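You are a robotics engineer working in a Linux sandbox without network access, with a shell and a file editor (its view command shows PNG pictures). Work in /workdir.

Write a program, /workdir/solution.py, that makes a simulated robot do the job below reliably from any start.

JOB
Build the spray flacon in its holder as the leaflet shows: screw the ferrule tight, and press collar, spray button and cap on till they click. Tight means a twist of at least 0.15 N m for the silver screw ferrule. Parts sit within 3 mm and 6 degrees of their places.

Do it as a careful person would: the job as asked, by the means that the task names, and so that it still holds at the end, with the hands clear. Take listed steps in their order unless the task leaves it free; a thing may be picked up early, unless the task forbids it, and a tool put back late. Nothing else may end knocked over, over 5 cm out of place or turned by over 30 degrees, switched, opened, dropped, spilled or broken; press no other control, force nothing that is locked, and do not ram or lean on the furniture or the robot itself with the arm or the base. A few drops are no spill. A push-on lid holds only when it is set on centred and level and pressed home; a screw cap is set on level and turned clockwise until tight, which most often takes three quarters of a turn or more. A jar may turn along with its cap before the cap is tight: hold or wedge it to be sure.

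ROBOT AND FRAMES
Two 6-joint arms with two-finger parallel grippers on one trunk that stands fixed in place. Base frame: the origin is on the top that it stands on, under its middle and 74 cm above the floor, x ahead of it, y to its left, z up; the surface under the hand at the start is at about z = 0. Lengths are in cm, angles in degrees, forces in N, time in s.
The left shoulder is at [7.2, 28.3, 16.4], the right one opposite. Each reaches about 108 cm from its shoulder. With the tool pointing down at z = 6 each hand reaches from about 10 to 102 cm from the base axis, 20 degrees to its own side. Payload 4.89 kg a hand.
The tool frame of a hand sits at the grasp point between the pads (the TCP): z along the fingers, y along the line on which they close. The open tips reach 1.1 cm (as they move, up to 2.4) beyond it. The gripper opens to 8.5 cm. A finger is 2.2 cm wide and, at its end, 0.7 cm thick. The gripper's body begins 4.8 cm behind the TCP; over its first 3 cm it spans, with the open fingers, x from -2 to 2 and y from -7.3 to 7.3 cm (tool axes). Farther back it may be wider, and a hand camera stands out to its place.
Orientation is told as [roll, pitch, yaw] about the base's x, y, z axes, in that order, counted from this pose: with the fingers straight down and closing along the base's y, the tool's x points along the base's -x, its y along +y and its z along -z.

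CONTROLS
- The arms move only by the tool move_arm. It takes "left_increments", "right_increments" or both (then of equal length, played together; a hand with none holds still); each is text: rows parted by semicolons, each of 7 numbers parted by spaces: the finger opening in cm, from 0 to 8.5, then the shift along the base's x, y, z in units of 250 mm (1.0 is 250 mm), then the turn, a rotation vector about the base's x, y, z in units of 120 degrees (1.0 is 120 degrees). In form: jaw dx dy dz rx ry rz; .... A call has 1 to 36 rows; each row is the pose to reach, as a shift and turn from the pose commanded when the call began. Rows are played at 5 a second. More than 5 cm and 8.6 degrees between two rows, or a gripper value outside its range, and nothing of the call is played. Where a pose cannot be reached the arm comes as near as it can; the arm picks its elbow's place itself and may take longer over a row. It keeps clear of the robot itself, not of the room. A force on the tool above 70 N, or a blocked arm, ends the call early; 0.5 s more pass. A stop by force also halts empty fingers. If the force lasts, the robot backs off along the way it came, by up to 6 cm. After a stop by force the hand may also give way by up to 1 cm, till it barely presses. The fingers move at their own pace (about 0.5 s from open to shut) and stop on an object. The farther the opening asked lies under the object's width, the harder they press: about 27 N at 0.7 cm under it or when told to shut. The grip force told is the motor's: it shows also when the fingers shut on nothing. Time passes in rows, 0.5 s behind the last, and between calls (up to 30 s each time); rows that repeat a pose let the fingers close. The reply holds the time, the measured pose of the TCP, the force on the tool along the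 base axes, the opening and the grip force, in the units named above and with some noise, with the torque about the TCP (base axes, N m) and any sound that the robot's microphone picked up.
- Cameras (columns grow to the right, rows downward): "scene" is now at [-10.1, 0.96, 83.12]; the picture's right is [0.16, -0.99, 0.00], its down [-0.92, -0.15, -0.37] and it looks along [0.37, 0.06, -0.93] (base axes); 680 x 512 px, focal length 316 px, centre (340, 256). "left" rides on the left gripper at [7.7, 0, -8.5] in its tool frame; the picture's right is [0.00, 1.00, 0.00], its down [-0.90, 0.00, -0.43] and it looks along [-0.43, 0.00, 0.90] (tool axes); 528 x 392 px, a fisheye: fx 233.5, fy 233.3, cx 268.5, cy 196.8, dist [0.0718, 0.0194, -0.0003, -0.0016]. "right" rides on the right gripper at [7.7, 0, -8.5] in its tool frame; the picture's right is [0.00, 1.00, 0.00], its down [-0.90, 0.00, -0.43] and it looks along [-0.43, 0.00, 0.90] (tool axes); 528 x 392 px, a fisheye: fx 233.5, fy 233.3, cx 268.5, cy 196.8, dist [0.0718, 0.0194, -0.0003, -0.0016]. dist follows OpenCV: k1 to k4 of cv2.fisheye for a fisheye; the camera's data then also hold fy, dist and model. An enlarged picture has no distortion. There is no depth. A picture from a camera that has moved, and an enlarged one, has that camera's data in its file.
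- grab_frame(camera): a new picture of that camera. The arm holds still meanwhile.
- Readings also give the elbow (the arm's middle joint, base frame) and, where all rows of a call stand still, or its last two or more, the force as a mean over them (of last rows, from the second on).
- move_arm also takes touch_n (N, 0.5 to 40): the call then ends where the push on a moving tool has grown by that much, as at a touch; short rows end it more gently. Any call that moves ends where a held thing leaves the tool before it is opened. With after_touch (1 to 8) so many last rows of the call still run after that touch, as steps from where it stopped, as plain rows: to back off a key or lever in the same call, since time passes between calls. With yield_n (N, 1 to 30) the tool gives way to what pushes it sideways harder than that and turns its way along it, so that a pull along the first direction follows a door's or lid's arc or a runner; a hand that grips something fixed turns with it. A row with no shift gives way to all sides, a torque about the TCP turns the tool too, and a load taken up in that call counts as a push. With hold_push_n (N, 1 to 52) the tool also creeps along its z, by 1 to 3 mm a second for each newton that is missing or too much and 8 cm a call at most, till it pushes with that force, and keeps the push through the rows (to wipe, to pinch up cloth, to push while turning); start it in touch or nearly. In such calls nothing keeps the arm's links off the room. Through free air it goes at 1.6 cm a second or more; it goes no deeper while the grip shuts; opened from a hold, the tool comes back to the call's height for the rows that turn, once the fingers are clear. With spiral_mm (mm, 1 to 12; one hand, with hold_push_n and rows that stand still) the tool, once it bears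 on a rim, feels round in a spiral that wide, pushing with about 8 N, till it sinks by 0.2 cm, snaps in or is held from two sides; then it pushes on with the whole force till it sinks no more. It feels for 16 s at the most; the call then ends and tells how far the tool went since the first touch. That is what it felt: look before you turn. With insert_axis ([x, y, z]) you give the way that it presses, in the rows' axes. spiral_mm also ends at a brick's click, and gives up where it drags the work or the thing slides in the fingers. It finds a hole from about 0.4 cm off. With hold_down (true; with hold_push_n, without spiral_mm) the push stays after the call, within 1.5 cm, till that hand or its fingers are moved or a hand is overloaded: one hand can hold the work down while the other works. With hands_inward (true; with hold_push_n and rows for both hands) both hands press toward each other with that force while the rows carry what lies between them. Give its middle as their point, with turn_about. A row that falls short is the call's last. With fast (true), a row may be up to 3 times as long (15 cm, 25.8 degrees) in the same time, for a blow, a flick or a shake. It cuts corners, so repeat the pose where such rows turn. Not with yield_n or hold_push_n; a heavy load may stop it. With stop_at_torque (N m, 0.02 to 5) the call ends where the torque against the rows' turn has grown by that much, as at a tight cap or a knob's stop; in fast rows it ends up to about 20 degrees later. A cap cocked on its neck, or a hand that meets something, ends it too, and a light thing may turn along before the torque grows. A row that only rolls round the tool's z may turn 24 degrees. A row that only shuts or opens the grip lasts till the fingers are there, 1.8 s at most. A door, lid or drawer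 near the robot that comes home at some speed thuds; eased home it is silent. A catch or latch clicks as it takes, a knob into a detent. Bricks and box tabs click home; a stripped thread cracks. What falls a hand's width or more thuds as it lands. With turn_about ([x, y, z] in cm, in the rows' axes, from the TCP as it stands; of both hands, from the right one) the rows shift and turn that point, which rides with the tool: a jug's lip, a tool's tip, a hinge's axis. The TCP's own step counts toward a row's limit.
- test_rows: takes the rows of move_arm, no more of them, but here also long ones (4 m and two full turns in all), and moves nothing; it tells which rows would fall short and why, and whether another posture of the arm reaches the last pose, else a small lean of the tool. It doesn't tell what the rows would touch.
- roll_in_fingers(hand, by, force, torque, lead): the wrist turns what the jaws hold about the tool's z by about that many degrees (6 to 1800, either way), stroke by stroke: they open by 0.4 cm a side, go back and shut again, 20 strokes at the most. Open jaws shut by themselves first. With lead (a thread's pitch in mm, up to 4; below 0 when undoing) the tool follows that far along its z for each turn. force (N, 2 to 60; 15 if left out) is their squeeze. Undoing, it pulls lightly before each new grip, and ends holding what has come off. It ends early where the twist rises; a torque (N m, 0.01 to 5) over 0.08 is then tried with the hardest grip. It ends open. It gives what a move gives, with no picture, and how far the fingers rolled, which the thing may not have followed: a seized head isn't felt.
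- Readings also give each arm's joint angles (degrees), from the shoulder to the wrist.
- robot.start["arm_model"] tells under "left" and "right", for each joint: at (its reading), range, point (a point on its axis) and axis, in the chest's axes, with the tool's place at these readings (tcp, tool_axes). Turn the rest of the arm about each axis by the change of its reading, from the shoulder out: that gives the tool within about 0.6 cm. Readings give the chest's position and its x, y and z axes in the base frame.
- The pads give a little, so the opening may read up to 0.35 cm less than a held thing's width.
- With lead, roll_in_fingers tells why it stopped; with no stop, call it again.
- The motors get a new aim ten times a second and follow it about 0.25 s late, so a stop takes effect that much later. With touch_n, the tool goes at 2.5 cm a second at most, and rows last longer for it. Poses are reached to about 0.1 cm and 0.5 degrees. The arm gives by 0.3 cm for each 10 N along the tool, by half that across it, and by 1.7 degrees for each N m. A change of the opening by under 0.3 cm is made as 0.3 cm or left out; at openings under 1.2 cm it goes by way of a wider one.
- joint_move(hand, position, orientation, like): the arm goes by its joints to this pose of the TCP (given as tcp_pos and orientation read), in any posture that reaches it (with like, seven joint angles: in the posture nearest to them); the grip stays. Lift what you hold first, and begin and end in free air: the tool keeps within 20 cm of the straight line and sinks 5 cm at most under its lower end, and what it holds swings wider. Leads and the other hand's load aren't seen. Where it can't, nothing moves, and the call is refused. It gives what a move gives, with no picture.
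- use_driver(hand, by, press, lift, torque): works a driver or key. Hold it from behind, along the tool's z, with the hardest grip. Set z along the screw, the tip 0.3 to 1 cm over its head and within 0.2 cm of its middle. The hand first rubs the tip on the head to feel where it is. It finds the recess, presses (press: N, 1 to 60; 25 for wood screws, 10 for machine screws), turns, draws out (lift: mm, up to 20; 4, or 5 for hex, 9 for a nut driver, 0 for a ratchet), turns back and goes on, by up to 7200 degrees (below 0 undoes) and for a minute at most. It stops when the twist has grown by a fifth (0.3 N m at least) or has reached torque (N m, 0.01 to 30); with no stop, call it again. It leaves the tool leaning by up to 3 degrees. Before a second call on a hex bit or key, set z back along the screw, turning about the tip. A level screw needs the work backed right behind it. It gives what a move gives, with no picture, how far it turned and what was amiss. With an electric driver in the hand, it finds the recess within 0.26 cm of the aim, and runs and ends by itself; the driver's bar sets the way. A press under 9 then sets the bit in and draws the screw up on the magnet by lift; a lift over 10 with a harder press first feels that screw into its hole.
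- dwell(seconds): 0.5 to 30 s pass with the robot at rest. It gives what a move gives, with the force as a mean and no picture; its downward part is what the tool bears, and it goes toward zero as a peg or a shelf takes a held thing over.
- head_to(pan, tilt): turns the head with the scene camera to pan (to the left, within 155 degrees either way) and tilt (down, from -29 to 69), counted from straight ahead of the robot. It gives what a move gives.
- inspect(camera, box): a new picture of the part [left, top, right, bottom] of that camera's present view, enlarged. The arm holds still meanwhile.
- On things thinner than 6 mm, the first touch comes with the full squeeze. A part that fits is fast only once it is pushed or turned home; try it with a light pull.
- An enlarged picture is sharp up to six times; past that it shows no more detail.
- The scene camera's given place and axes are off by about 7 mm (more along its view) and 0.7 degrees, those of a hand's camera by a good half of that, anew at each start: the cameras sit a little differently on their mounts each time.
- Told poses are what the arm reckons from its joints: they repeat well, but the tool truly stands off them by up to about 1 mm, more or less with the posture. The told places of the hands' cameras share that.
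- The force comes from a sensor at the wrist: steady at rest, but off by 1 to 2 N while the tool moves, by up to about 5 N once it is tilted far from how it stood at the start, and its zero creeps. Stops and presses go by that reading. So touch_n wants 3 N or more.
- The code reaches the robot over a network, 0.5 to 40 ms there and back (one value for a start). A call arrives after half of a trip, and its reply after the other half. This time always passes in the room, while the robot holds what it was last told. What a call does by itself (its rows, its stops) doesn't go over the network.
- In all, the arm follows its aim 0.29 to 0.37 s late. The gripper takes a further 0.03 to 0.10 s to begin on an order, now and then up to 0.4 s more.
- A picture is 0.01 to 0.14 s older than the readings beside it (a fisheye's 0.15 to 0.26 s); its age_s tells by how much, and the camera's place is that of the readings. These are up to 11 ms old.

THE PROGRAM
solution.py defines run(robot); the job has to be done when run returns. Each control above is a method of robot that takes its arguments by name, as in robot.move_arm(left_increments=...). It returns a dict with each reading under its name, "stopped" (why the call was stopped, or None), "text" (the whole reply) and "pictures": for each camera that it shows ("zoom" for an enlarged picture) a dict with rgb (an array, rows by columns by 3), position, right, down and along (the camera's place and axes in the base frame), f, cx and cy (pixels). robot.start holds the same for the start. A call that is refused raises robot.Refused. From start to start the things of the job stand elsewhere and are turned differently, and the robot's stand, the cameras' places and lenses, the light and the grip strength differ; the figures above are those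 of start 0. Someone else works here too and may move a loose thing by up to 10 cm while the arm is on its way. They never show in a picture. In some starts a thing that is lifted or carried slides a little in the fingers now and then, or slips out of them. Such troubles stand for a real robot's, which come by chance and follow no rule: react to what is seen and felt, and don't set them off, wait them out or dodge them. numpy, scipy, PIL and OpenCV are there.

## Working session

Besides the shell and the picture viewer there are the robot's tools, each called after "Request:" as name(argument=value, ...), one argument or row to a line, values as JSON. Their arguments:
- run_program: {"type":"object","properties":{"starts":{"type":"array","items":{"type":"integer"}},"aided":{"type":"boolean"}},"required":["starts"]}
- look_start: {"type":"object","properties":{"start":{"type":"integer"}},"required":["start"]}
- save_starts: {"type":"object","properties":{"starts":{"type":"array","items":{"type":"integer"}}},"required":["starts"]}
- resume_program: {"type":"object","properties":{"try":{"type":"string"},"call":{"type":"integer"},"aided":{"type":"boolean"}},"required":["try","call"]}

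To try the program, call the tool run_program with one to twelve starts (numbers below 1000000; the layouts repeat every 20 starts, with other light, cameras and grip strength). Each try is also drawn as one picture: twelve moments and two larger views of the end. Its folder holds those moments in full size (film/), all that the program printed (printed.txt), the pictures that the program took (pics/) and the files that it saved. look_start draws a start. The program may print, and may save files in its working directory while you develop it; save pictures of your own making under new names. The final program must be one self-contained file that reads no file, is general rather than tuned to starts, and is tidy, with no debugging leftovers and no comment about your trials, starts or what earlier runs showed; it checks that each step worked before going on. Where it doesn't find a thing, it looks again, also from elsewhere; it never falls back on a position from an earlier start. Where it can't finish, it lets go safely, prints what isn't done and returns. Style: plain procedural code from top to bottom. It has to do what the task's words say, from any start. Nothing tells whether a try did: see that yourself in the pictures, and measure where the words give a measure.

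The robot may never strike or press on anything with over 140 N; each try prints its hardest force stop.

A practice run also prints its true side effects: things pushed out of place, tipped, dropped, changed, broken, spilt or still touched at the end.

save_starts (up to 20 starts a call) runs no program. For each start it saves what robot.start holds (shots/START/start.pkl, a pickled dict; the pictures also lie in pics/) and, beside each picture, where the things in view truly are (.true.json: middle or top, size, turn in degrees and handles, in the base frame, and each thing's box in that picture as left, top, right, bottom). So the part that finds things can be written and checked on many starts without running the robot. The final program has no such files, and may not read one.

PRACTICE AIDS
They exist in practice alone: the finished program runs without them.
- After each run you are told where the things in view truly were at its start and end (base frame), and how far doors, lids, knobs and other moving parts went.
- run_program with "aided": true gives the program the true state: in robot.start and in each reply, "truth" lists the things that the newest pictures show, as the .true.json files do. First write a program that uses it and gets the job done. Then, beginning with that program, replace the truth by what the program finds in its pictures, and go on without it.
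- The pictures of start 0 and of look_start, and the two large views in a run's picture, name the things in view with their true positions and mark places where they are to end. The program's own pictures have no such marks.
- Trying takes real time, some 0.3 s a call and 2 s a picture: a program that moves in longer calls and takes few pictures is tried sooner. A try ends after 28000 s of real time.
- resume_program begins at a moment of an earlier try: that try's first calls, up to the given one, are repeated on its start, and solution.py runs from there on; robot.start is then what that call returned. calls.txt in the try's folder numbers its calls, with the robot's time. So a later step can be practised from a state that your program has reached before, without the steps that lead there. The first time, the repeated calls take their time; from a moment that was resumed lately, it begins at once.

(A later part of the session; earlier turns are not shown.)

```bash
cd /workdir && ls && wc -l src/*.py && cat build.sh && cat src/a_head.py src/b_geom.py
```

```text
build.sh
dev
dropbuild.sh
mont.py
pics
runs
shots
showtruth.py
solution.py
src
start0
   71 src/a_head.py
  114 src/b_geom.py
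  147 src/c_vision.py
  165 src/d_detect.py
  270 src/e_motion.py
  194 src/f_find.py
  323 src/g_pick.py
  258 src/h_build.py
 1542 total
#!/bin/bash
cd /workdir
cat src/*.py > solution.py
if [ "$1" != "clean" ]; then
echo "TRACE=['best_sighting','choose_grasp','sight','nozzle_direction','open_end_checked','sink','find_seat','press_home','turn_to_front','screw_tight','put_on','check_seat','pick_up','search_for','relocate','leaning','likeliest_rest','find_mark','between_fingers']" >> solution.py
cat dev/hooks.py >> solution.py; fi
python -m pyflakes solution.py 2>/dev/null | head; python -c "import ast;ast.parse(open('solution.py').read())"; wc -l solution.py
"""Builds the spray flacon in its holder. Lengths are in cm, angles in degrees, forces in N."""
import cv2
import numpy as np
from scipy.ndimage import distance_transform_edt, map_coordinates
from scipy.optimize import least_squares
from scipy.spatial.transform import Rotation

# Every thing is a stack of prisms: (bottom, top, half length, half width, corner radius, solid).
SHAPES = {
    'holder': [(0, .8, 6.13, 4.54, .1, 1), (.8, 2.35, 3.8, 3., .8, 1), (.8, 2.35, 2.83, 2.03, .1, 0)],
    'stand': [(0, .25, 2.37, 2.37, 2.37, 1), (.25, 7.75, .8, .8, .8, 1)],
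    'sleeve': [(0, 3.55, 2.75, 1.95, .3, 1), (.4, 3.55, 2.43, 1.63, .05, 0)],
    'flacon': [(0, 7.25, 2.4, 1.6, .3, 1), (7.25, 9, .88, .88, .88, 1), (7.25, 9, .68, .68, .68, 0)],
    'plate': [(0, 1., 2.68, 1.9, .3, 1), (1., 1.2, 2.74, 1.94, .05, 1), (0, .84, 2.45, 1.65, .1, 0),
              (1., 1.2, 1.04, 1.04, 1.04, 0)],
    'insert': [(0, .9, .65, .65, .65, 1), (.9, 1.5, .91, .91, .91, 1), (0, 1.5, .425, .425, .425, 0)],
    'pump': [(0, 5.6, .12, .12, .12, 1), (5.6, 8.2, .4, .4, .4, 1), (8.2, 8.8, .92, .92, .92, 1),
             (8.8, 9.5, .4, .4, .4, 1), (9.5, 10.3, .2, .2, .2, 1)],
    'ferrule': [(0, 2.45, 1.2, 1.2, 1.2, 1), (2.45, 2.6, 1.09, 1.09, 1.09, 1), (0, 2.6, .45, .45, .45, 0),
                (0, 2.25, .98, .98, .98, 0)],
    'collar': [(0, .35, 1.8, 1.8, 1.8, 1), (.35, 3.02, 1.47, 1.47, 1.47, 1), (0, 3.1, 1.25, 1.25, 1.25, 0)],
    'button': [(0, 1.32, .69, .69, .69, 1), (0, .7, .22, .22, .22, 0)],
    'cap': [(0, 5., 1.95, 1.95, 1.95, 1), (5., 5.2, 1.75, 1.75, 1.75, 1), (0, 4.6, 1.5, 1.5, 1.5, 0)],
    'arm base': [(0, 23, 7.6, 7.6, 7.6, 1)],
    'mast': [(0, 4.7, 5.2, 5.2, 5.2, 1), (4.7, 9.4, 6.8, 2.4, .5, 1)],
    'finger': [(0, 4, 1.15, .55, .05, 1)],
    'palm': [(0, 4, 1.6, 7, .05, 1)],
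    'socket': [(0, 2.35, 3.8, 3., .8, 1)],
}
# The tilt at which a part lies when it has fallen over, where that is not 90 degrees.
LYING = {'insert': 69, 'pump': 85, 'collar': 97}
# Colour ranges against the table's colour: (less green, warmer, brighter), as logarithms.
GREY = ((.055, .2), (-.1, .12), (-2.5, 2))
GOLD = ((-.6, .04), (.13, 2), (-3, 2))
COLOURS = {
    'holder': [GREY], 'stand': [GREY], 'pump': [GREY], 'ferrule': [GREY], 'button': [GREY],
    'sleeve': [((.22, 2), (.03, .6), (-4, .2))],
    'flacon': [((.022, .16), (-.03, .2), (-.8, 1))],
    'plate': [GOLD, ((0, .2), (-.1, .2), (.3, 2))],
    'collar': [GOLD],
    'insert': [((-.2, .4), (-2, -.14), (-3, 2))],
    'cap': [((.04, .26), (.15, .8), (-2.5, .3))],
}

# The leaflet's order, with each part's seat (height of its foot) and the fingertips' height on it.
ORDER = ['sleeve', 'flacon', 'plate', 'insert', 'pump', 'ferrule', 'collar', 'button', 'cap']
SEATS = {'sleeve': .8, 'flacon': 1.2, 'plate': 7.5, 'insert': 9.3, 'pump': 2.6, 'ferrule': 9.1,
         'collar': 8.7, 'button': 12.2, 'cap': 9.2}
TIPS = {'sleeve': 1.9, 'flacon': 4.5, 'plate': .25, 'insert': .85, 'pump': 8.15, 'ferrule': .9,
        'collar': .5, 'button': .45, 'cap': 2.6}
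CLICKING = ('collar', 'button', 'cap')
PUMP_FOOT = .6
LEDGE = .8
# For parts with one open end: the radius at which that end is dark, and how dark against its rim.
OPEN_ENDS = {'button': (.1, .78), 'cap': (.6, 1.1)}
CATCHES = {'ferrule': .45, 'collar': .2, 'button': .2, 'cap': .2}
THREAD_ANGLE = 720
TIGHT = .22
STIFFNESS = 24

DOWN = np.diag([-1., 1., -1.])
SHOULDER = 13.3
CAMERA = np.array([7.7, 0, -8.5])
SIDE = {'right': 1, 'left': -1}
PARKING = [(20, 34), (50, 32), (80, 32), (110, 38), (135, 50)]
SURVEY = [(46, -18), (28, -18), (28, 18), (46, 18)]
WIDER_SURVEY = [(36, 0), (20, 8), (20, -8), (22, 24), (38, 36), (52, 26), (52, 0), (52, -26), (38, -36), (22, -24)]

STATE = {}    # the robot, its last reply, the working hand and what that holds
ARMS = {}     # for each hand: its aim, its camera and the holder as it sees it
THINGS = {}   # name: (name, middle, rotation) of everything whose place is known


# ---------------------------------------------------------------- geometry

def turn(axis, angle):
    return Rotation.from_euler(axis, angle, degrees=True).as_matrix()


def spin(vector):
    return Rotation.from_rotvec(vector, degrees=True).as_matrix()


def wrap(angle, period=360):
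    return (angle + period / 2) % period - period / 2


def length(name):
    return max(prism[1] for prism in SHAPES[name])


def radius(name):
    return max(np.hypot(a - c, b - c) + c for _, _, a, b, c, _ in SHAPES[name])


def is_round(name):
    return SHAPES[name][0][2] == SHAPES[name][0][3]


def bulk(name):
    """The middle of a thing's volume, from the middle of its height."""
    heights, volumes = zip(*[((low + high) / 2, (high - low) * a * b) for low, high, a, b, _, solid in SHAPES[name] if solid])
    return np.array([0, 0, np.average(heights, weights=volumes) - length(name) / 2])


def outline(a, b, corner, step):
    """Points and outward normals round a rectangle with rounded corners."""
    points, normals = [], []
    for k, (sx, sy) in enumerate(((1, 1), (-1, 1), (-1, -1), (1, -1))):
        hub = np.array([sx * (a - corner), sy * (b - corner)])
        n = max(1, round(corner * 1.57 / step), 5 * (a == corner))
        for angle in np.radians(90 * (k + (np.arange(n) + .5) / n)):
            normals.append(np.array([np.cos(angle), np.sin(angle)]))
            points.append(hub + corner * normals[-1])
        out = np.round([-np.sin(k * np.pi / 2), np.cos(k * np.pi / 2)])
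        side = 2 * abs(hub[k % 2])
        n = round(side / step)
        for s in (np.arange(n) + .5) / max(n, 1) * side:
            normals.append(out)
            points.append(hub + corner * out + s * np.array([-out[1], out[0]]))
    return np.array(points), np.array(normals)


def surface(thing):
    name, middle, rotation = thing
    rings = [np.c_[xy, np.full(len(xy), z - length(name) / 2)]
             for low, high, a, b, corner, solid in SHAPES[name] if solid
             for xy in [outline(a, b, corner, .6)[0]] for z in np.linspace(low, high, int(high - low) + 2)]
    return np.vstack(rings) @ rotation.T + middle


def rests(name):
    """The ways in which a thing can rest on the table, as things at the origin, the usual one first."""
    lying = turn('y', -LYING.get(name, 90))
    ways = [np.eye(3), turn('x', 180), lying] + [lying @ turn('z', 90)] * (not is_round(name))
    ways = {'holder': ways[:1], 'stand': ways[:1], 'pump': ways[2:], 'flacon': ways[:1] + ways[2:], 'cap': ways[::-1]}.get(name, ways)
    return [(name, np.array([0, 0, -surface((name, np.zeros(3), way))[:, 2].min()]), way) for way in ways]


def inside(thing, points):
    """Which of the points lie in the material of a thing (name, middle, rotation)."""
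    name, middle, rotation = thing
    x, y, z = np.moveaxis((points - middle) @ rotation, -1, 0)
    x, y, z = abs(x), abs(y), z + length(name) / 2
    filled = np.zeros(z.shape, bool)
    for low, high, a, b, corner, solid in SHAPES[name]:
        slack = -.03 if solid else .03
        dx, dy = x - a + corner, y - b + corner
        within = np.hypot(np.maximum(dx, 0), np.maximum(dy, 0)) < corner + slack
        if solid:
            filled |= within & (z > low - slack) & (z < high + slack)
        else:
            filled &= ~(within & (z > low - slack) & (z < high + .15))
    return filled


OUTLINES = {}


def edges(thing, eye, others=()):
    """Points and tangents of the edges of a thing that can be seen from the eye."""
    name, middle, rotation = thing
    step = radius(name) / 9
    eye_local = (eye - middle) @ rotation
    rows = []
    for prism in SHAPES[name]:
        low, high, a, b, corner, solid = prism
        if (name, prism) not in OUTLINES:
            OUTLINES[name, prism] = outline(a, b, corner, step)
        xy, out = OUTLINES[name, prism]
        for z in (low, high):
            rows.append(np.c_[xy, np.full(len(xy), z), -out[:, 1], out[:, 0], np.zeros(len(xy))])
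        facing = ((eye_local[:2] - xy) * out).sum(1)
        for i in np.flatnonzero(facing * np.roll(facing, 1) < 0) if solid else ():
            limb = xy[i] + (xy[i - 1] - xy[i]) * facing[i] / (facing[i] - facing[i - 1])
            if a != b:
                limb = xy[i] if abs(out[i]).min() > .01 else xy[i - 1]
            rows += [[[*limb, z, 0, 0, 1]] for z in np.arange(low + step / 2, high, 1.5 * step)]
    rows = np.vstack(rows)
    points = (rows[:, :3] - [0, 0, length(name) / 2]) @ rotation.T + middle
    sight = eye - points
    sight /= np.linalg.norm(sight, axis=1)[:, None]
    rays = points[:, None] + sight[:, None] * np.geomspace(.08, 9, 30)[:, None]
    seen = ~np.any([inside(t, rays).any(1) for t in (thing, *others)], axis=0)
    return points[seen], rows[seen, 3:] @ rotation.T
```

```bash
cd /workdir && cat src/g_pick.py
```

```text
# ---------------------------------------------------------------- picking up

def pad_prism(name):
    """The prism of a part on which the pads bear."""
    return max((p for p in SHAPES[name] if p[5] and p[1] > TIPS[name] + .1), key=lambda p: p[2])


def ways_across(thing):
    """The yaws at which the fingers close squarely on a part, as (yaw, width between the pads, cost)."""
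    name, _, rotation = thing
    prism = pad_prism(name) if upright(thing) else max(SHAPES[name], key=lambda p: p[2])
    if is_round(name):
        yaws = range(0, 360, 15) if abs(rotation[2, 2]) > .95 else yaw_of(thing) + np.array([0, 180])
        return [(yaw, 2 * prism[2], 0) for yaw in yaws]
    return [(np.degrees(np.arctan2(-x, y)) + half, 2 * prism[2 + axis], .8 * (axis == 0 and upright(thing)))
            for axis, (x, y, z) in enumerate(rotation.T[:2]) if abs(z) < .5 for half in (0, 180)]


def grasp_pose(thing, yaw, width, pitch=0, after=0):
    """The hand's pose on a part; its fingers also stay off the table if it sets it down at the pitch after."""
    name, middle, rotation = thing
    axes = frame([0, 0, 0, yaw, pitch])[1]
    if upright(thing) and not pitch:
        tips = middle + [0, 0, TIPS[name] - length(name) / 2]
    else:
        low, high = pad_prism(name)[:2]
        tips = middle + (.35 * low + .65 * high - length(name) / 2) * rotation[:, 2] + 1.2 * axes[:, 2]
        for up in (axes @ frame([0, 0, 0, yaw, p])[1][2] for p in (after, pitch)):
            lowest = tips @ up - 1.15 * abs(axes[:, 0] @ up)
            tips = tips + up * max(0, (surface(thing) @ up).min() + .25 - lowest)
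    return np.r_[tips - tip_reach(width) * axes[:, 2], yaw, pitch]


def rated(hand, pose, width, columns):
    """A pose as (cost, pose), with a yaw that the wrist allows; it costs by crowding, stretch and failures near it."""
    position, axes = frame(pose)
    wrist = position - 24 * axes[:, 2]
    yaw = within_wrist(hand, wrist, pose[3])
    if yaw is None:
        return np.inf, pose
    pose = np.r_[position, yaw, pose[4]]
    stretch = abs(np.linalg.norm(wrist[:2] - ARMS[hand]['base']) - 52)
    awkward = max(0, stretch - 18) / 20 + 2 * (stretch > 30)
    awkward += 2 * sum(np.linalg.norm((pose - failed) * [1, 1, 1, .08, .2]) < 2 for failed in STATE['failed'])
    balls = hand_balls(hand, pose, width + 1.4)
    return crowding(balls, columns) + awkward if gap(balls, columns[1]) > -2.5 else np.inf, pose


def grasps(hand, thing, columns, tipping=False):
    """The ways to take a part as (cost, pose, width, pitch to set it down at), the best first.

    Tipping ones take it aslant, so that it can be set down up to a quarter turn nearer to upright.
    """
    options = []
    for yaw, width, cost in ways_across(thing):
        x, _, z = thing[2][:, 2] @ turn('z', yaw)
        lean = np.degrees(np.arctan2(x, z))
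        if tipping:
            pitches = [(15 + tip / 2, 15 - tip / 2, 0) for tip in ([lean] if abs(lean) < 135 else [-90, 90])]
        else:
            pitches = [(pitch, pitch, (pitch != 0) * 2.5 + abs(pitch) / 50) for pitch in (0, -25, 30, 50)]
        for pitch, after, extra in pitches:
            strain, pose = rated(hand, grasp_pose(thing, yaw, width, pitch, after), width, columns)
            options.append((cost + extra + strain + abs(pose[3] - ARMS[hand]['pose'][3]) / 1000, pose, width, after))
    return sorted((option for option in options if option[0] < np.inf), key=lambda option: option[0])


def hover_over(pose, thing):
    return at_height(pose, max(pose[2] + 3, surface(thing)[:, 2].max() + 5.5))


def choose_grasp(thing, nozzle=None):
    """The best grasp that an arm can reach; given a nozzle's direction, it prefers the camera on that side.

    The other arm takes over where it does clearly better.
    """
    columns = obstacles(thing[0])
    options = []
    for hand in ARMS:
        for cost, pose, width, _ in grasps(hand, thing, columns):
            if nozzle is not None:
                aside = abs(wrap(pose[3] + 180 - nozzle))
                cost += aside / 100 + (aside > 35)
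            options.append((cost + .7 * (hand != STATE['hand']), hand, pose, width))
    options.sort(key=lambda option: option[0])
    for low, high in ((0, 1), (1, 3), (3, 6)):
        band = [option for option in options if low <= option[0] - options[0][0] < high]
        for hand in dict.fromkeys(option[1] for option in band):
            switch_to(hand)
            for _, _, pose, width in (option for option in band if option[1] == hand):
                if reachable(route(hover_over(pose, thing)) + [pose]):
                    return pose, width
    raise RuntimeError('the %s is out of reach' % thing[0])


def approach(name):
    """Brings a hand over a part and measures the part from there; returns the grasp's pose and width."""
    STATE['missed'] = []
    for _ in range(10):
        if name not in THINGS:
            search_for(name)
        expected = THINGS[name]
        pose, width = choose_grasp(expected)
        travel(risen_clear(hover_over(pose, expected), width + 1.4, name), jaw=width + 1.4)
        score, thing = 0, None
        for _ in viewpoints(name, (120, -120)):
            score, thing = max((score, thing), sight(look(expected[1], 110), name), key=lambda fit: fit[0])
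            if score > .42:
                break
        if score < .24:
            STATE['missed'].append(THINGS.pop(name)[1])
            continue
        THINGS[name] = thing
        turned = 0 if is_round(name) and abs(thing[2][2, 2]) > .95 else wrap(yaw_of(thing) - yaw_of(expected), 180)
        same_rest = abs(thing[2][2] - expected[2][2]).max() < .3
        if same_rest and np.linalg.norm(thing[1] - expected[1]) < 1.2 and abs(turned) < 12:
            return grasp_pose(thing, pose[3] + turned, width, pose[4], pose[4]), width
    raise RuntimeError('the %s cannot be made out' % name)


def holds(width, slack=.4):
    return abs(reading('grip_width') - width) < slack and reading('grip_force') > 8


def close_look(thing):
    return look(thing[1], int(np.clip(20 * max(radius(thing[0]), length(thing[0]) / 2) + 25, 44, 120)))


def between_fingers(thing):
    """The part as a picture shows it between the open fingers, or None if it is not there."""
    score, seen = locate(close_look(thing), thing, .3, all_but(thing[0]) + fingers())
    return seen if score > .3 and np.linalg.norm(seen[1] - thing[1]) < .4 else None


def close_on(thing, pose, width, roughly=False):
    """Goes down to a grasp and shuts the fingers; True if they hold the part.

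    A part that has fallen is taken roughly: with a wider opening, and from where a fingertip lands beside it.
    """
    columns = obstacles(thing[0])[0]
    jaw = next((width + slack for slack in (3, 2.2)
                if roughly and gap(hand_balls(STATE['hand'], raised(pose, LEDGE), width + slack), columns) > .2), width + 1.4)
    above = max(pose[2], surface(thing)[:, 2].max() + tip_reach(width)) + .6 + roughly
    seen = None
    if travel(at_height(pose, above), jaw):
        if move([pose], step=.5, hold=2, touch_n=6):
            seen = between_fingers(thing) or roughly and thing
        elif roughly and arm()['pose'][2] < pose[2] + LEDGE:
            seen = move([raised(arm()['pose'], .15)]) and thing
    if seen:
        move(jaw=0, hold=2)
        if holds(width, .6 * width if roughly else .4):
            name, middle, rotation = seen
            position, turned = measured()
            STATE.update(held=(name, (middle - position) @ turned * [1, 0, 1], turned.T @ rotation), taken_at=pose,
                         width=float(reading('grip_width')) if roughly else width, failed=[])
            del THINGS[name]
            return True
        move(jaw=jaw, hold=2)
    STATE['failed'].append(pose)
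    move([hover_over(arm()['pose'], thing)])
    return False


def in_hand():
    position, rotation = measured()
    name, middle, turned = STATE['held']
    return name, position + rotation @ middle, rotation @ turned


def still_held():
    """False if the part has left the fingers; it may then have dropped onto its seat or into its stand."""
    if STATE['held'] and not holds(STATE['width']):
        name, middle, _ = in_hand()
        print('The %s has slipped out of the fingers.' % name)
        STATE.update(held=None, upset=True)
        if perch(name, middle):
            THINGS[name] = perch(name, middle)
    return STATE['held'] is not None


def let_go():
    """Opens the fingers where the part stands and lifts them clear of it."""
    thing = THINGS[STATE['held'][0]] = in_hand()
    STATE['held'] = None
    move(jaw=STATE['width'] + 1.4, hold=2)
    glide([at_height(arm()['pose'], max(arm()['pose'][2], surface(thing)[:, 2].max()) + 4.5)])


# ---------------------------------------------------------------- setting down and standing up

def settings(hand, held, start, width, pitch, columns):
    """The poses that set a part down at a pitch on free table, the upright pump in its stand; the best first."""
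    name = held[0]
    tilt = carried([0, 0, 0, 0, pitch], held)[2][2, 2]
    if name == 'pump' and tilt > .95:
        places = [np.r_[THINGS['stand'][1][:2], PUMP_FOOT]]
        columns = obstacles('stand', name)
    else:
        places = [np.r_[place, 0] for place in free_places(6) or free_places(4)
                  if np.linalg.norm(place - start[:2]) > 3]
    options = []
    for yaw in range(0, 360, 30):
        thing = carried([0, 0, 0, yaw, pitch], held)
        foot = np.r_[thing[1][:2], surface(thing)[:, 2].min()]
        for place in places:
            cost, pose = rated(hand, np.r_[place - foot, yaw, pitch], width, columns)
            if cost < .6 and abs(tilt) < .7 and pitch == start[4]:
                cost += min([1] + [option[0] for option in grasps(hand, carried(pose, held), columns, True)]) / 2
            options.append((cost + np.linalg.norm((pose - start) * [1, 1, 0, .3, 0]) / 200, pose))
    return [pose for cost, pose in sorted(options, key=lambda option: option[0]) if cost < 1.2]


def set_down(pose):
    """Lowers the held part till it is borne, and lets go."""
    name = STATE['held'][0]
    if travel(raised(pose, 9 if name == 'pump' else 1.5)) and still_held():
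        move([raised(pose, -1)], step=.3, touch_n=4)
        if still_held():
            let_go()
            THINGS[name] = shifted(THINGS[name], [0, 0, -surface(THINGS[name])[:, 2].min(), 0, 0, 0])
            THINGS[name] = perch(name, THINGS[name][1]) or THINGS[name]


def relocate(hand, thing, options):
    """Takes a part in the first of the ways that has room to set it down again; False if none has."""
    name, middle, rotation = thing
    columns = obstacles(name)
    for _, grasp, width, pitch in options:
        position, axes = frame(grasp)
        ends = settings(hand, (name, (middle - position) @ axes, axes.T @ rotation), grasp, width, pitch, columns)
        if not ends:
            continue
        switch_to(hand)
        way_in = route(hover_over(grasp, thing)) + [grasp]
        if not reachable(way_in):
            continue
        end = next((end for end in ends[:20] if reachable(way_in + route(end, raised(grasp, 4)))), None)
        if end is None:
            continue
        if close_on(thing, grasp, width, STATE['upset']):
            move([raised(grasp, 4)], step=2)
            if still_held():
                set_down(end)
        return True
    return False


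def open_end_checked(thing):
    """The button or cap, turned end for end if the end that faces the camera is not the one assumed."""
    name, middle, rotation = thing
    pose = arm()['pose']
    if abs(rotation[2, 2]) < .7:
        travel(pose - np.r_[turn('z', pose[3]) @ [4, 0, 0], 0, 0])
    view = look(middle, 70)
    facing = np.sign((view['eye'] - middle) @ rotation[:, 2])
    ring = np.c_[np.cos(range(25)), np.sin(range(25)), np.zeros(25)]
    bore, ratio = OPEN_ENDS[name]
    inner, rim = (np.median(lookup(view, view['root'].mean(2), project(view, face @ rotation.T + middle)))
                  for r in (bore, .85 * radius(name)) for face in [r * ring + [0, 0, facing * length(name) / 2]])
    if (inner < ratio * rim) == (facing > 0):
        thing = name, middle, rotation @ turn('x', 180)
    return refine(view, thing, flat_freedom(thing), all_but(name))[1]


def leaning(thing):
    """Whether a part that may have fallen is so near to another thing that it may rest against it."""
    balls = np.pad(surface(thing), ((0, 0), (0, 1)))
    return STATE['upset'] and not perch(thing[0], thing[1]) and gap(balls, obstacles(thing[0])[0]) < .6


def rearrange(name, pose, width):
    """Tips a part towards upright; where there is no room for that, carries it into the open as it is."""
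    thing = THINGS[name]
    if not upright(thing) and not leaning(thing):
        for hand in (STATE['hand'], other_hand()):
            if relocate(hand, thing, [way for way in grasps(hand, thing, obstacles(name), True)[:4] if way[0] < .8]):
                return
        pose, width = choose_grasp(thing)
    if not relocate(STATE['hand'], thing, [(0, pose, width, pose[4])]):
        raise RuntimeError('there is no room to set the %s down' % name)


def find_mark(name):
    """Sets the standing button's or cap's rotation by its nozzle or its flower."""
    for _ in viewpoints(name, (120, -120, 60, -60, 180)):
        view = look(THINGS[name][1], 44)
        thing = locate(view, (name, THINGS[name][1], np.eye(3)), .3, all_but(name))[1]
        angle = MARKS[name](view, thing)
        if angle is not None:
            THINGS[name] = name, THINGS[name][1], turn('z', angle)
            return True
    return False


def on_thread():
    """Whether the held part is the ferrule on the neck, which would take the flacon along if it were lifted."""
    name, middle, _ = in_hand()
    return name == 'ferrule' and np.linalg.norm(middle - seated(name)[1]) < .9


def pick_up(name):
    """Takes a part from above, upright; False if this go did not end with it in the fingers."""
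    pose, width = approach(name)
    if name in OPEN_ENDS and (STATE['upset'] or not upright(THINGS[name])):
        THINGS[name] = open_end_checked(THINGS[name])
    ready = upright(THINGS[name]) and not leaning(THINGS[name])
    if ready and not pose[4] and name in MARKS:
        if not find_mark(name):
            STATE['upset'] = True
            return False
        if name == 'button':
            pose, width = choose_grasp(THINGS[name], yaw_of(THINGS[name]))
    if pose[4] or not ready:
        rearrange(name, pose, width)
        return False
    if not close_on(THINGS[name], pose, width):
        return False
    if not on_thread():
        move([raised(pose, 9 if name == 'pump' else 1.5)], step=2)
    return still_held()
```

```bash
cd /workdir && cat src/h_build.py
```

```text
# ---------------------------------------------------------------- building

def stack_top():
    return max([length('holder')] + [SEATS[name] + length(name) for name in STATE['built']])


def seated(name, yaw=None):
    """The part at its place on what is built so far."""
    holder = THINGS['holder']
    shift, turned = STATE['lean']
    yaw = yaw_of(holder) + turned if yaw is None else yaw
    return name, np.r_[holder[1][:2] + shift, SEATS[name] + length(name) / 2], turn('z', yaw)


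def built_things():
    return [THINGS[name] for name in ['holder'] + STATE['built']]


def pose_for(middle, yaw):
    """The hand's pose that brings the held part's middle to a point."""
    return np.r_[middle - carried([0, 0, 0, yaw, 0], STATE['held'])[1], yaw, 0]


def front():
    """The direction of the flacon's front, which faces the robot."""
    return 180 + wrap(yaw_of(seated('flacon')) - 90, 180)


def placing_pose(name):
    """The hand's pose that puts the held part on its seat, turned as the leaflet shows it."""
    hand, target = STATE['hand'], seated(name)
    own = yaw_of(carried([0, 0, 0, 0, 0], STATE['held']))
    if name == 'ferrule':
        yaws = [heading(hand, target[1]) + 150]
    elif name == 'button':
        yaws = front() - own + np.array([0, 90])
    elif name == 'cap':
        yaws = front() - own + np.arange(0, 360, 60)
    elif is_round(name):
        yaws = np.arange(0, 360, 30)
    else:
        yaws = yaw_of(target) - own + np.array([0, 180])
    columns = obstacles('holder')
    options = []
    for rank, yaw in enumerate(yaws):
        yaw = within_wrist(hand, target[1], yaw)
        if yaw is not None:
            pose = pose_for(target[1], yaw)
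            cost = crowding(hand_balls(hand, raised(pose, 1), STATE['width'] + 1.4), columns)
            options.append((rank if name == 'button' else cost + abs(yaw - arm()['pose'][3]) / 1000, pose))
    return min(options, key=lambda option: option[0])[1]


def above_seat():
    """How far the held part's foot is above its seat."""
    name, middle, _ = in_hand()
    return middle[2] - length(name) / 2 - SEATS[name]


def measure_in_hand():
    """Corrects from a picture how the part sits in the fingers, in which it may have slid; True if its mark shows."""
    position, rotation = measured()
    thing = name, middle, _ = in_hand()
    view = close_look(thing)
    freedom = [[*rotation[:, 1] / 10, 0, 0, 0], [0, 0, .5, 0, 0, 0]] + [[0, 0, 0, 0, 0, 3]] * (not is_round(name))
    others = fingers() + built_things()
    fits = [refine(view, shifted(thing, [0, 0, -slid, 0, 0, 0]), freedom, others) for slid in np.arange(0, 1.3, .25)]
    score, thing = max(fits, key=lambda fit: fit[0] - .05 * abs(fit[1][1][2] - middle[2]))
    mark = MARKS[name](view, thing) if name in MARKS else None
    if mark is not None:
        change = wrap(mark - yaw_of(thing))
        thing = shifted(thing, [0, 0, 0, 0, 0, change if abs(change) > 5 else change / 3])
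    if score > .3:
        STATE['held'] = name, (thing[1] - position) @ rotation, rotation.T @ thing[2]
    return score > .3 and mark is not None


def sink(name):
    """Lowers the held part till it is borne; True if that is at its seat, or its catch or thread."""
    for force in (5, 9):
        move([raised(arm()['pose'], -above_seat() + CATCHES.get(name, 0) - .6)], step=.3, touch_n=force)
        if not still_held():
            return False
        if above_seat() < CATCHES.get(name, 0) + .2:
            return True
    measure_in_hand()
    return above_seat() < CATCHES.get(name, 0) + .2


def find_seat(name, yaw):
    """Sinks the held part onto its seat; where it catches on a rim, tries again beside that place."""
    for dx, dy in ((0, 0), (0, 0), (.1, 0), (-.1, 0), (0, .1), (0, -.1)):
        goal = pose_for(seated(name)[1] + [dx, dy, 0], yaw)
        glide([at_height(goal, arm()['pose'][2])])
        if sink(name):
            return True
        if not still_held():
            return False
        move([raised(arm()['pose'], .3)])
    move([at_height(pose_for(seated(name)[1], yaw), arm()['pose'][2])])
    move(hold=3, hold_push_n=8, spiral_mm=4)
    return still_held() and sink(name)


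def turn_to_front(name):
    """Turns the button or cap on its catch till its mark is seen at the front; False if this grip will not do."""
    for _ in range(4):
        seen = measure_in_hand()
        error = wrap(front() - yaw_of(in_hand()), 60 if name == 'cap' else 360)
        if not seen or abs(error) > 45:
            return False
        if abs(error) < 1.5:
            return True
        move([pose_for(in_hand()[1], arm()['pose'][3] + error)], swing=4)
    return False


def press_home():
    """Presses the held part down till it clicks."""
    for force in (14, 24, 34):
        if not STATE['clicked'] and still_held():
            move([raised(arm()['pose'], -max(above_seat(), 0) - .2 - force / STIFFNESS)], step=.2, touch_n=force)
    return STATE['clicked']


def stroke(by, **options):
    """Turns the gripped ferrule; how far it went clockwise, and whether the twist stopped it."""
    start = arm()['pose']
    move([start - [0, 0, 0, by, 0]], **options)
    return start[3] - arm()['pose'][3], 'torque' in str(STATE['reply']['stopped'])


def grip_afresh(wound):
    """Opens, winds the wrist that far anticlockwise from its middle and takes the ferrule again."""
    move(jaw=STATE['width'] + 1.4, hold=1)
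    ferrule = shifted(seated('ferrule'), [0, 0, .2, 0, 0, 0])
    glide([grasp_pose(ferrule, heading(STATE['hand'], ferrule[1]) + wound, STATE['width'])], swing=20)
    move(jaw=0, hold=2)
    return holds(STATE['width'])


def screw_tight():
    """Turns the ferrule clockwise, stroke by stroke, till the twist is well over what tight asks."""
    turned, snug = 0, False
    for _ in range(12):
        if snug:
            more, stopped = stroke(90, swing=3, stop_at_torque=TIGHT)
        else:
            more, stopped = stroke(288, swing=8, hold_push_n=4, stop_at_torque=.08)
        turned += more
        if snug and stopped:
            if turned > THREAD_ANGLE * .7:
                return True
            # Binding so early means that it is cocked: back it off till it lies level again.
            while turned > -45 and grip_afresh(-150):
                turned += min(-45, stroke(max(-288, -turned - 60), swing=8)[0])
            turned = 0
        snug = stopped and not snug
        if not grip_afresh(150):
            break
    let_go()
    raise RuntimeError('the ferrule does not get tight')


def put_on(name):
    """Sets the held part on its seat and makes it fast; True if that is done."""
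    if on_thread():
        return grip_afresh(150) and screw_tight()
    goal = placing_pose(name)
    arrived = travel(raised(goal, stack_top() - SEATS[name] + 1.5))
    if not still_held() or not arrived:
        return False
    measure_in_hand()
    yaw = placing_pose(name)[3] if name in MARKS or not is_round(name) else goal[3]
    STATE['clicked'] = False
    if not find_seat(name, yaw):
        return False
    if name == 'ferrule':
        return screw_tight()
    if name in MARKS and not turn_to_front(name) and still_held():
        let_go()
        return False
    return press_home() if name in CLICKING else True


def check_seat(name):
    """Looks at the part just let go; if it sits right, its place guides the next one."""
    expected = seated(name)
    for _ in viewpoints(name, (90, -90, 180)):
        others = built_things() + fingers()
        view = look(expected[1] + [0, 0, length(name) / 2 - 1], 70)
        score, thing = locate(view, expected, .25, others)
        shift = thing[1][:2] - THINGS['holder'][1][:2]
        if score > .35 and np.linalg.norm(shift) < .33:
            STATE['lean'] = np.clip(shift, -.13, .13), wrap(yaw_of(thing) - yaw_of(THINGS['holder']), 180)
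            return True
    return False


def put_aside():
    """Lifts the held part off the flacon and stands it on free table, the pump in its stand."""
    STATE['upset'] = True
    move([raised(arm()['pose'], max(1, stack_top() + 1.5 - surface(in_hand())[:, 2].min()))], step=1.5)
    if still_held():
        start = arm()['pose']
        ends = settings(STATE['hand'], STATE['held'], start, STATE['width'], start[4], obstacles())
        set_down(next((end for end in ends[:30] if reachable(route(end))), STATE['taken_at']))


def mount(name):
    """Picks a part up and puts it on, again and again till it sits."""
    for _ in range(12):
        if pick_up(name) and put_on(name):
            let_go()
            if check_seat(name) or name in CATCHES:
                THINGS[name] = seated(name)
                STATE['built'].append(name)
                return
            STATE['upset'] = True
        elif still_held():
            put_aside()
    raise RuntimeError('the %s does not go on' % name)


def set_up(robot):
    start = robot.start
    THINGS.clear()
    STATE.update(robot=robot, reply=start, held=None, width=0, clicked=False, built=[], overviews=[], surveyed={},
                 lean=(np.zeros(2), 0), clutter=[np.zeros((0, 3))] * 2, upset=False, missed=[], failed=[])
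    for hand in ('left', 'right'):
        STATE['hand'] = hand
        lens = start['pictures'][hand]
        camera = measured()[1].T @ np.c_[lens['right'], lens['down'], lens['along']], lens
        ARMS[hand] = {'jaw': 8.5, 'pose': np.zeros(5), 'mount': np.zeros(6), 'camera': camera, 'offsets': [],
                      'base': np.add(start['arm_model'][hand]['point'][0], start['chest position'])[:2]}
        adopt_measured_pose()
        if hand == 'left':
            park()
    feet = [('mast', (0, 0))] + [('arm base', ARMS[hand]['base']) for hand in ARMS]
    STATE['own body'] = [(name, np.r_[xy, length(name) / 2], np.eye(3)) for name, xy in feet]
    move([at_height(arm()['pose'], 36)])


def run(robot):
    set_up(robot)
    try:
        survey()
        for name in ORDER:
            mount(name)
    except (RuntimeError, robot.Refused) as trouble:
        print('Stopped: %s.' % trouble)
        if still_held():
            put_aside()
    move([raised(arm()['pose'], 8)])
    missing = [name for name in ORDER if name not in STATE['built']]
    print('Not mounted: %s.' % ', '.join(missing) if missing else 'The flacon is built.')
```

```bash
cd /workdir && cat src/c_vision.py src/d_detect.py
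```

```text
# ---------------------------------------------------------------- pictures

def make_view(picture, mount):
    """An enlarged picture with what is derived from it; mount corrects the told camera place."""
    view = {'rgb': picture['rgb'], 'f': picture['f'], 'bend': {},
            'centre': np.array([picture['cx'], picture['cy']]) - .5,
            'told': (np.array(picture['position'], float),
                     np.c_[picture['right'], picture['down'], picture['along']])}
    view['root'] = np.sqrt(picture['rgb'].astype(np.float32) + 10)
    return remount(view, mount)


def remount(view, mount):
    position, axes = view['told']
    view['eye'], view['axes'] = position + axes @ mount[:3], axes @ spin(mount[3:])
    return view


def project(view, points):
    local = (points - view['eye']) @ view['axes']
    return view['centre'] + view['f'] * local[..., :2] / np.maximum(local[..., 2:], .1)


def scale(view, point):
    """Pixels to the centimetre at a point."""
    return view['f'] / max((point - view['eye']) @ view['axes'][:, 2], 1)


def in_picture(view, pixels, margin=0):
    size = np.array(view['rgb'].shape[1::-1])
    return np.all((pixels >= margin) & (pixels <= size - 1 - margin), axis=-1)


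def lookup(view, image, pixels):
    """The image's values at the pixels, zero outside the picture."""
    valid = in_picture(view, pixels)
    index = np.where(valid[..., None], np.rint(pixels), 0).astype(int)
    return image[index[..., 1], index[..., 0]] * valid


def normals(view, points, tangents):
    along = project(view, points + .01 * tangents) - project(view, points)
    along /= np.linalg.norm(along, axis=1)[:, None] + 1e-9
    return np.c_[along[:, 1], -along[:, 0]]


def bend_map(view, blur):
    """Edge direction as a complex number of twice its angle, with a length near 1 on clear edges."""
    blur = max(.8, round(blur * 2) / 2)
    if blur not in view['bend']:
        soft = cv2.GaussianBlur(view['root'], (0, 0), blur)
        g = (cv2.Sobel(soft, cv2.CV_32F, 1, 0) + 1j * cv2.Sobel(soft, cv2.CV_32F, 0, 1)) * blur / 8
        view['bend'][blur] = (g * g).sum(2) / ((abs(g) ** 2).sum(2) + .15 ** 2)
    return view['bend'][blur]


def search(view, thing, reach, yaws=(0,), others=()):
    """Slides and turns a thing over the table to where its edges fit the picture best."""
    name, middle, rotation = thing
    step = max(reach / 7, .7 / scale(view, middle))
    field = bend_map(view, .6 * step * scale(view, middle))
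    grid = np.arange(-reach, reach + 1e-6, step)
    shifts = np.stack(np.meshgrid(grid, grid), -1).reshape(-1, 2)
    shifts -= shifts.mean(0)
    best = -1, thing
    for yaw in yaws:
        turned = turn('z', yaw) @ rotation
        middle = thing[1] + (rotation - turned) @ bulk(name)
        points, tangents = edges((name, middle, turned), view['eye'], others)
        if len(points) < 8:
            continue
        pixels = project(view, points)
        slopes = np.stack([project(view, points + d) - pixels for d in np.eye(3)[:2]])
        direction = (normals(view, points, tangents) @ [1, -1j]) ** 2
        scores = (lookup(view, field, pixels + np.tensordot(shifts, slopes, 1)) * direction).real.mean(1)
        if scores.max() > best[0]:
            best = scores.max(), (name, middle + [*shifts[scores.argmax()], 0], turned)
    return best


def edge_marks(view, points, tangents, reach):
    """For each model point the nearest strong edge across it: pixel, normal and weight."""
    pixels, across = project(view, points), normals(view, points, tangents)
    if 'soft' not in view:
        view['soft'] = cv2.GaussianBlur(view['root'], (0, 0), .8)
    s = np.arange(-reach - 1, reach + 1.01, .25)
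    profile = 0
    for side in (-1.5, 0, 1.5):
        q = pixels[:, None] + s[:, None] * across[:, None] + side * across[:, None, ::-1] * [1, -1]
        q = q.astype(np.float32)
        profile = profile + cv2.remap(view['soft'], q[..., 0], q[..., 1], cv2.INTER_LINEAR,
                                      borderMode=cv2.BORDER_REPLICATE) / 3
    slope = np.linalg.norm(profile[:, 8:] - profile[:, :-8], axis=2) / 2
    s = s[4:-4]
    peaks = slope * ((slope >= np.roll(slope, 1, 1)) & (slope >= np.roll(slope, -1, 1)))
    peaks[:, [0, -1]] = 0
    k = (peaks * np.exp(-(s / reach) ** 2)).argmax(1)
    strength = peaks[np.arange(len(k)), k] * in_picture(view, pixels, 3)
    return pixels + s[k, None] * across, across, strength ** 2 / (strength ** 2 + .15 ** 2)


def shifted(thing, change):
    name, middle, rotation = thing
    return name, middle + change[:3], spin(change[3:]) @ rotation


def misfit(view, points, marks):
    pixels, across, weight = marks
    return ((project(view, points) - pixels) * across).sum(1) * weight


def refine(view, thing, freedom, others=(), reach=.15):
    """Fits a thing to the picture's edges; each row of freedom is a shift and turn it may make."""
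    freedom = np.array(freedom, float)
    pixels_per_cm = scale(view, thing[1])
    for part in (1, .6, .35):
        points, tangents = edges(thing, view['eye'], others)
        if len(points) < 8:
            return 0, thing
        span = max(1.5, reach * part * pixels_per_cm)
        marks = edge_marks(view, points, tangents, span)

        def residuals(amounts):
            change = amounts @ freedom
            moved = (points - thing[1]) @ spin(change[3:]).T + thing[1] + change[:3]
            return np.r_[misfit(view, moved, marks), amounts]

        fit = least_squares(residuals, np.zeros(len(freedom)), loss='cauchy', f_scale=span / 3,
                            diff_step=1e-3, max_nfev=15)
        thing = shifted(thing, fit.x @ freedom)
    return edge_score(view, thing, others), thing


def edge_support(view, thing, others):
    """The pixels of a thing's visible edges, and how clearly the picture has such an edge at each."""
    points, tangents = edges(thing, view['eye'], others)
    if len(points) < 8:
        return np.zeros((1, 2)), np.zeros(1)
    field = bend_map(view, .025 * scale(view, thing[1]))
    direction = (normals(view, points, tangents) @ [1, -1j]) ** 2
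    return project(view, points), (lookup(view, field, project(view, points)) * direction).real


def edge_score(view, thing, others=()):
    return float(edge_support(view, thing, others)[1].mean())


# ---------------------------------------------------------------- finding things

def tints(view):
    """Each pixel's colour against the table's, which is the commonest green in the picture."""
    if 'tints' not in view:
        red, green, blue = cv2.split(np.log(cv2.GaussianBlur(view['rgb'].astype(np.float32), (0, 0), 1.2) + 1))
        values = np.dstack([(red + blue) / 2 - green, (red - blue) / 2, green])
        sample = values[::3, ::3].reshape(-1, 3)
        sample = sample[(sample[:, 0] < -.06) & (abs(sample[:, 1]) < .2)]
        table = np.array([-.12, 0, 5])
        for span in (1, .04, .025):
            near = sample[abs(sample[:, :2] - table[:2]).max(1) < span]
            if len(near) > 50:
                table = np.median(near, axis=0)
        view['tints'] = (values - table).astype(np.float32)
        # In glare the table's green is cut off, and a shiny thing turns white.
        view['tints'][(green > np.log(236)) & (green - np.maximum(red, blue) > .03), 0] = 0
        view['white'] = np.minimum(red, green) > np.log(245)
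        view['tints'][view['white'], 2] += .3
        less_green, warmer, brighter = cv2.split(view['tints'])
        view['table'] = (np.hypot(less_green / .045, warmer / .09) < 1) & (brighter > -1.1)
    return view['tints']


def coloured(view, name):
    values = tints(view)
    return np.any([cv2.inRange(values, *zip(*ranges)) for ranges in COLOURS[name]], axis=0)


def silhouette(view, things, grow=0.):
    """The pixels that the things cover, each grown by so many centimetres."""
    mask = np.zeros(view['rgb'].shape[:2], np.uint8)
    for name, middle, rotation in things:
        for low, high, a, b, corner, solid in SHAPES[name]:
            xy = outline(a + grow, b + grow, corner + grow, radius(name) / 3)[0]
            local = np.vstack([np.c_[xy, np.full(len(xy), z - length(name) / 2)] for z in (low - grow, high + grow)])
            pixels = project(view, local @ rotation.T + middle)
            if solid and abs(pixels).max() < 3000:
                cv2.fillConvexPoly(mask, cv2.convexHull(np.rint(pixels).astype(np.int32)), 1)
    return mask > 0


def hidden(view, others):
    """The pixels that other things cover, except where something has fallen on the holder's base plate."""
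    covered = silhouette(view, others, .3)
    if STATE['upset']:
        _, middle, rotation = THINGS['holder']
        above = [('socket', middle, rotation)] + [thing for thing in others if thing[0] != 'holder']
        ledge = silhouette(view, [THINGS['holder']], .3) & ~silhouette(view, above, .15)
        if ledge.any():
            covered &= ~ledge | np.all(abs(tints(view) - np.median(tints(view)[ledge], axis=0)) < (.05, .07, .35), axis=2)
    return covered


def floor(point):
    """The height of what a fallen part rests on at a point: the table or the holder's base plate."""
    return LEDGE * (STATE['upset'] and inside(THINGS['holder'], np.r_[point[:2], LEDGE / 2]))


def table_grid(step):
    x, y = np.meshgrid(np.arange(-10, 75, step), np.arange(-65, 65, step), indexing='ij')
    return np.dstack([x, y, 0 * x])


def quality(view, thing, covered):
    """How well edges, colour and the bare table round it agree with a thing: 0 to 1."""
    body = silhouette(view, [thing])
    around = silhouette(view, [thing], 1.) & ~silhouette(view, [thing], .35) & ~covered
    if (body & ~covered).sum() < max(20, .5 * body.sum()):
        return 0
    colour = coloured(view, thing[0])[body & ~covered].mean()
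    bare = .5 if floor(thing[1]) else (view['table'][around].sum() + view['white'][around].sum() / 2) / (around.sum() + 1)
    return edge_score(view, thing) * min(1, colour / .5) * min(1, bare / .65)


def flat_freedom(thing):
    """Sliding on the table, and turning on it where that changes the look."""
    symmetric = is_round(thing[0]) and abs(thing[2][2, 2]) > .99
    return np.diag([1, 1, 0, 0, 0, 20])[[0, 1] if symmetric else [0, 1, 5]]


def locate(view, thing, reach, others):
    """The fit and exact place of a thing that is within reach of where it is expected."""
    freedom = flat_freedom(thing)
    thing = search(view, thing, reach, (-6, -3, 0, 3, 6) if len(freedom) > 2 else (0,), others)[1]
    return refine(view, thing, freedom, others)


def rough_fits(view, rest, point, reach, others):
    """A thing resting in a certain way near a point: its best fit, as (score, thing), in each quarter turn."""
    name, middle, rotation = rest
    hub = rotation @ bulk(name)
    ray = point - view['eye']
    middle = view['eye'] + ray * (((middle + hub - view['eye'])[2] + floor(point)) / ray[2]) - hub
    standing = abs(rotation[2, 2]) > .99
    yaws = np.arange(0, 180 if standing else 360, 5 if name == 'pump' else 11.25)
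    quarters = [[0]] if standing and is_round(name) else np.split(yaws, 2 if standing else 4)
    return [search(view, (name, middle, rotation), reach, quarter, others) for quarter in quarters]


def detect(view, rest, others):
    """The likeliest places in a picture of a thing that rests in a certain way, as (quality, thing)."""
    name = rest[0]
    covered = hidden(view, others)
    grid = table_grid(.25) + [0, 0, .3 if name in ('stand', 'holder') else rest[1][2]]
    pixels = project(view, grid)
    size = 4 * min(radius(name), 4)
    own = lookup(view, coloured(view, name) & ~covered, pixels).astype(np.float32)
    clutter, shown = (cv2.GaussianBlur(lookup(view, mask, pixels).astype(np.float32), (0, 0), 1.5 * size + 2)
                      for mask in (~view['table'] & ~covered, ~covered))
    response = (cv2.GaussianBlur(own, (0, 0), size / 2) - clutter / (shown + 1e-3)) * in_picture(view, pixels, 4)
    found = []
    for _ in range(4):
        peak = np.unravel_index(response.argmax(), response.shape)
        if response[peak] < .06:
            break
        response[np.linalg.norm(grid - grid[peak], axis=2) < radius(name) + .8] = 0
        point = np.r_[grid[peak][:2], (rest[1] + rest[2] @ bulk(name))[2]]
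        thing = max(rough_fits(view, rest, point, .5 * radius(name) + .4, ()), key=lambda fit: fit[0])[1]
        thing = locate(view, thing, .35, ())[1]
        found.append((quality(view, thing, covered), thing))
    return sorted(found, key=lambda item: -item[0])


def evidence(view, thing, others):
    """What speaks for a thing in a picture: edges found count for it, edges missed against it."""
    pixels, support = edge_support(view, thing, others)
    apart = np.linalg.norm(pixels[:, None] - pixels, axis=2) / (radius(thing[0]) / 9 * scale(view, thing[1]))
    return float(((support - .3) / np.exp(-apart ** 2).sum(1)).sum()) / 40


def likeliest_rest(view, thing, others):
    """A part that may have fallen over, resting in the way that the picture bears out best."""
    name, middle, rotation = thing
    point = middle + rotation @ bulk(name)
    reach = max(.5 * radius(name) + .3, .25 * length(name))
    rough = [fit[1] for rest in rests(name) for fit in rough_fits(view, rest, point, reach, others)]
    fits = [locate(view, fit, .4, others)[1] for fit in rough + [thing]]
    return max(fits, key=lambda fit: evidence(view, fit, others))


def fit_mount(views, thing, mount, others):
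    """The camera's mounting error and the place of a fixed thing, from several pictures of it."""
    sightings = [locate(view, search(remount(view, mount), thing, 2., others=others)[1], .4, others)[1]
                 for view in views]
    thing = thing[0], np.mean([seen[1] for seen in sightings], axis=0), thing[2]
    for reach in (.2, .2, .12, .08, .06):
        marked = []
        for view, seen in zip(views, sightings):
            points, tangents = edges(seen, remount(view, mount)['eye'], others)
            marks = edge_marks(view, points, tangents, max(1.5, reach * scale(view, thing[1])))
            marked.append((view, (points - seen[1]) @ seen[2], marks))

        def residuals(x):
            _, middle, rotation = shifted(thing, [x[6], x[7], 0, 0, 0, x[8]])
            rows = np.concatenate([misfit(remount(view, x[:6]), points @ rotation.T + middle, marks)
                                   for view, points, marks in marked]) / (6 * reach)
            return np.r_[6 * reach * np.sign(rows) * np.sqrt(np.log1p(rows ** 2)), 3 * x[:6]]

        x = least_squares(residuals, np.r_[mount, 0, 0, 0], max_nfev=30).x
        mount, thing = x[:6], shifted(thing, [x[6], x[7], 0, 0, 0, x[8]])
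        sightings = [thing] * len(views)
    return np.mean([edge_score(remount(view, mount), thing, others) for view in views]), mount, thing
```

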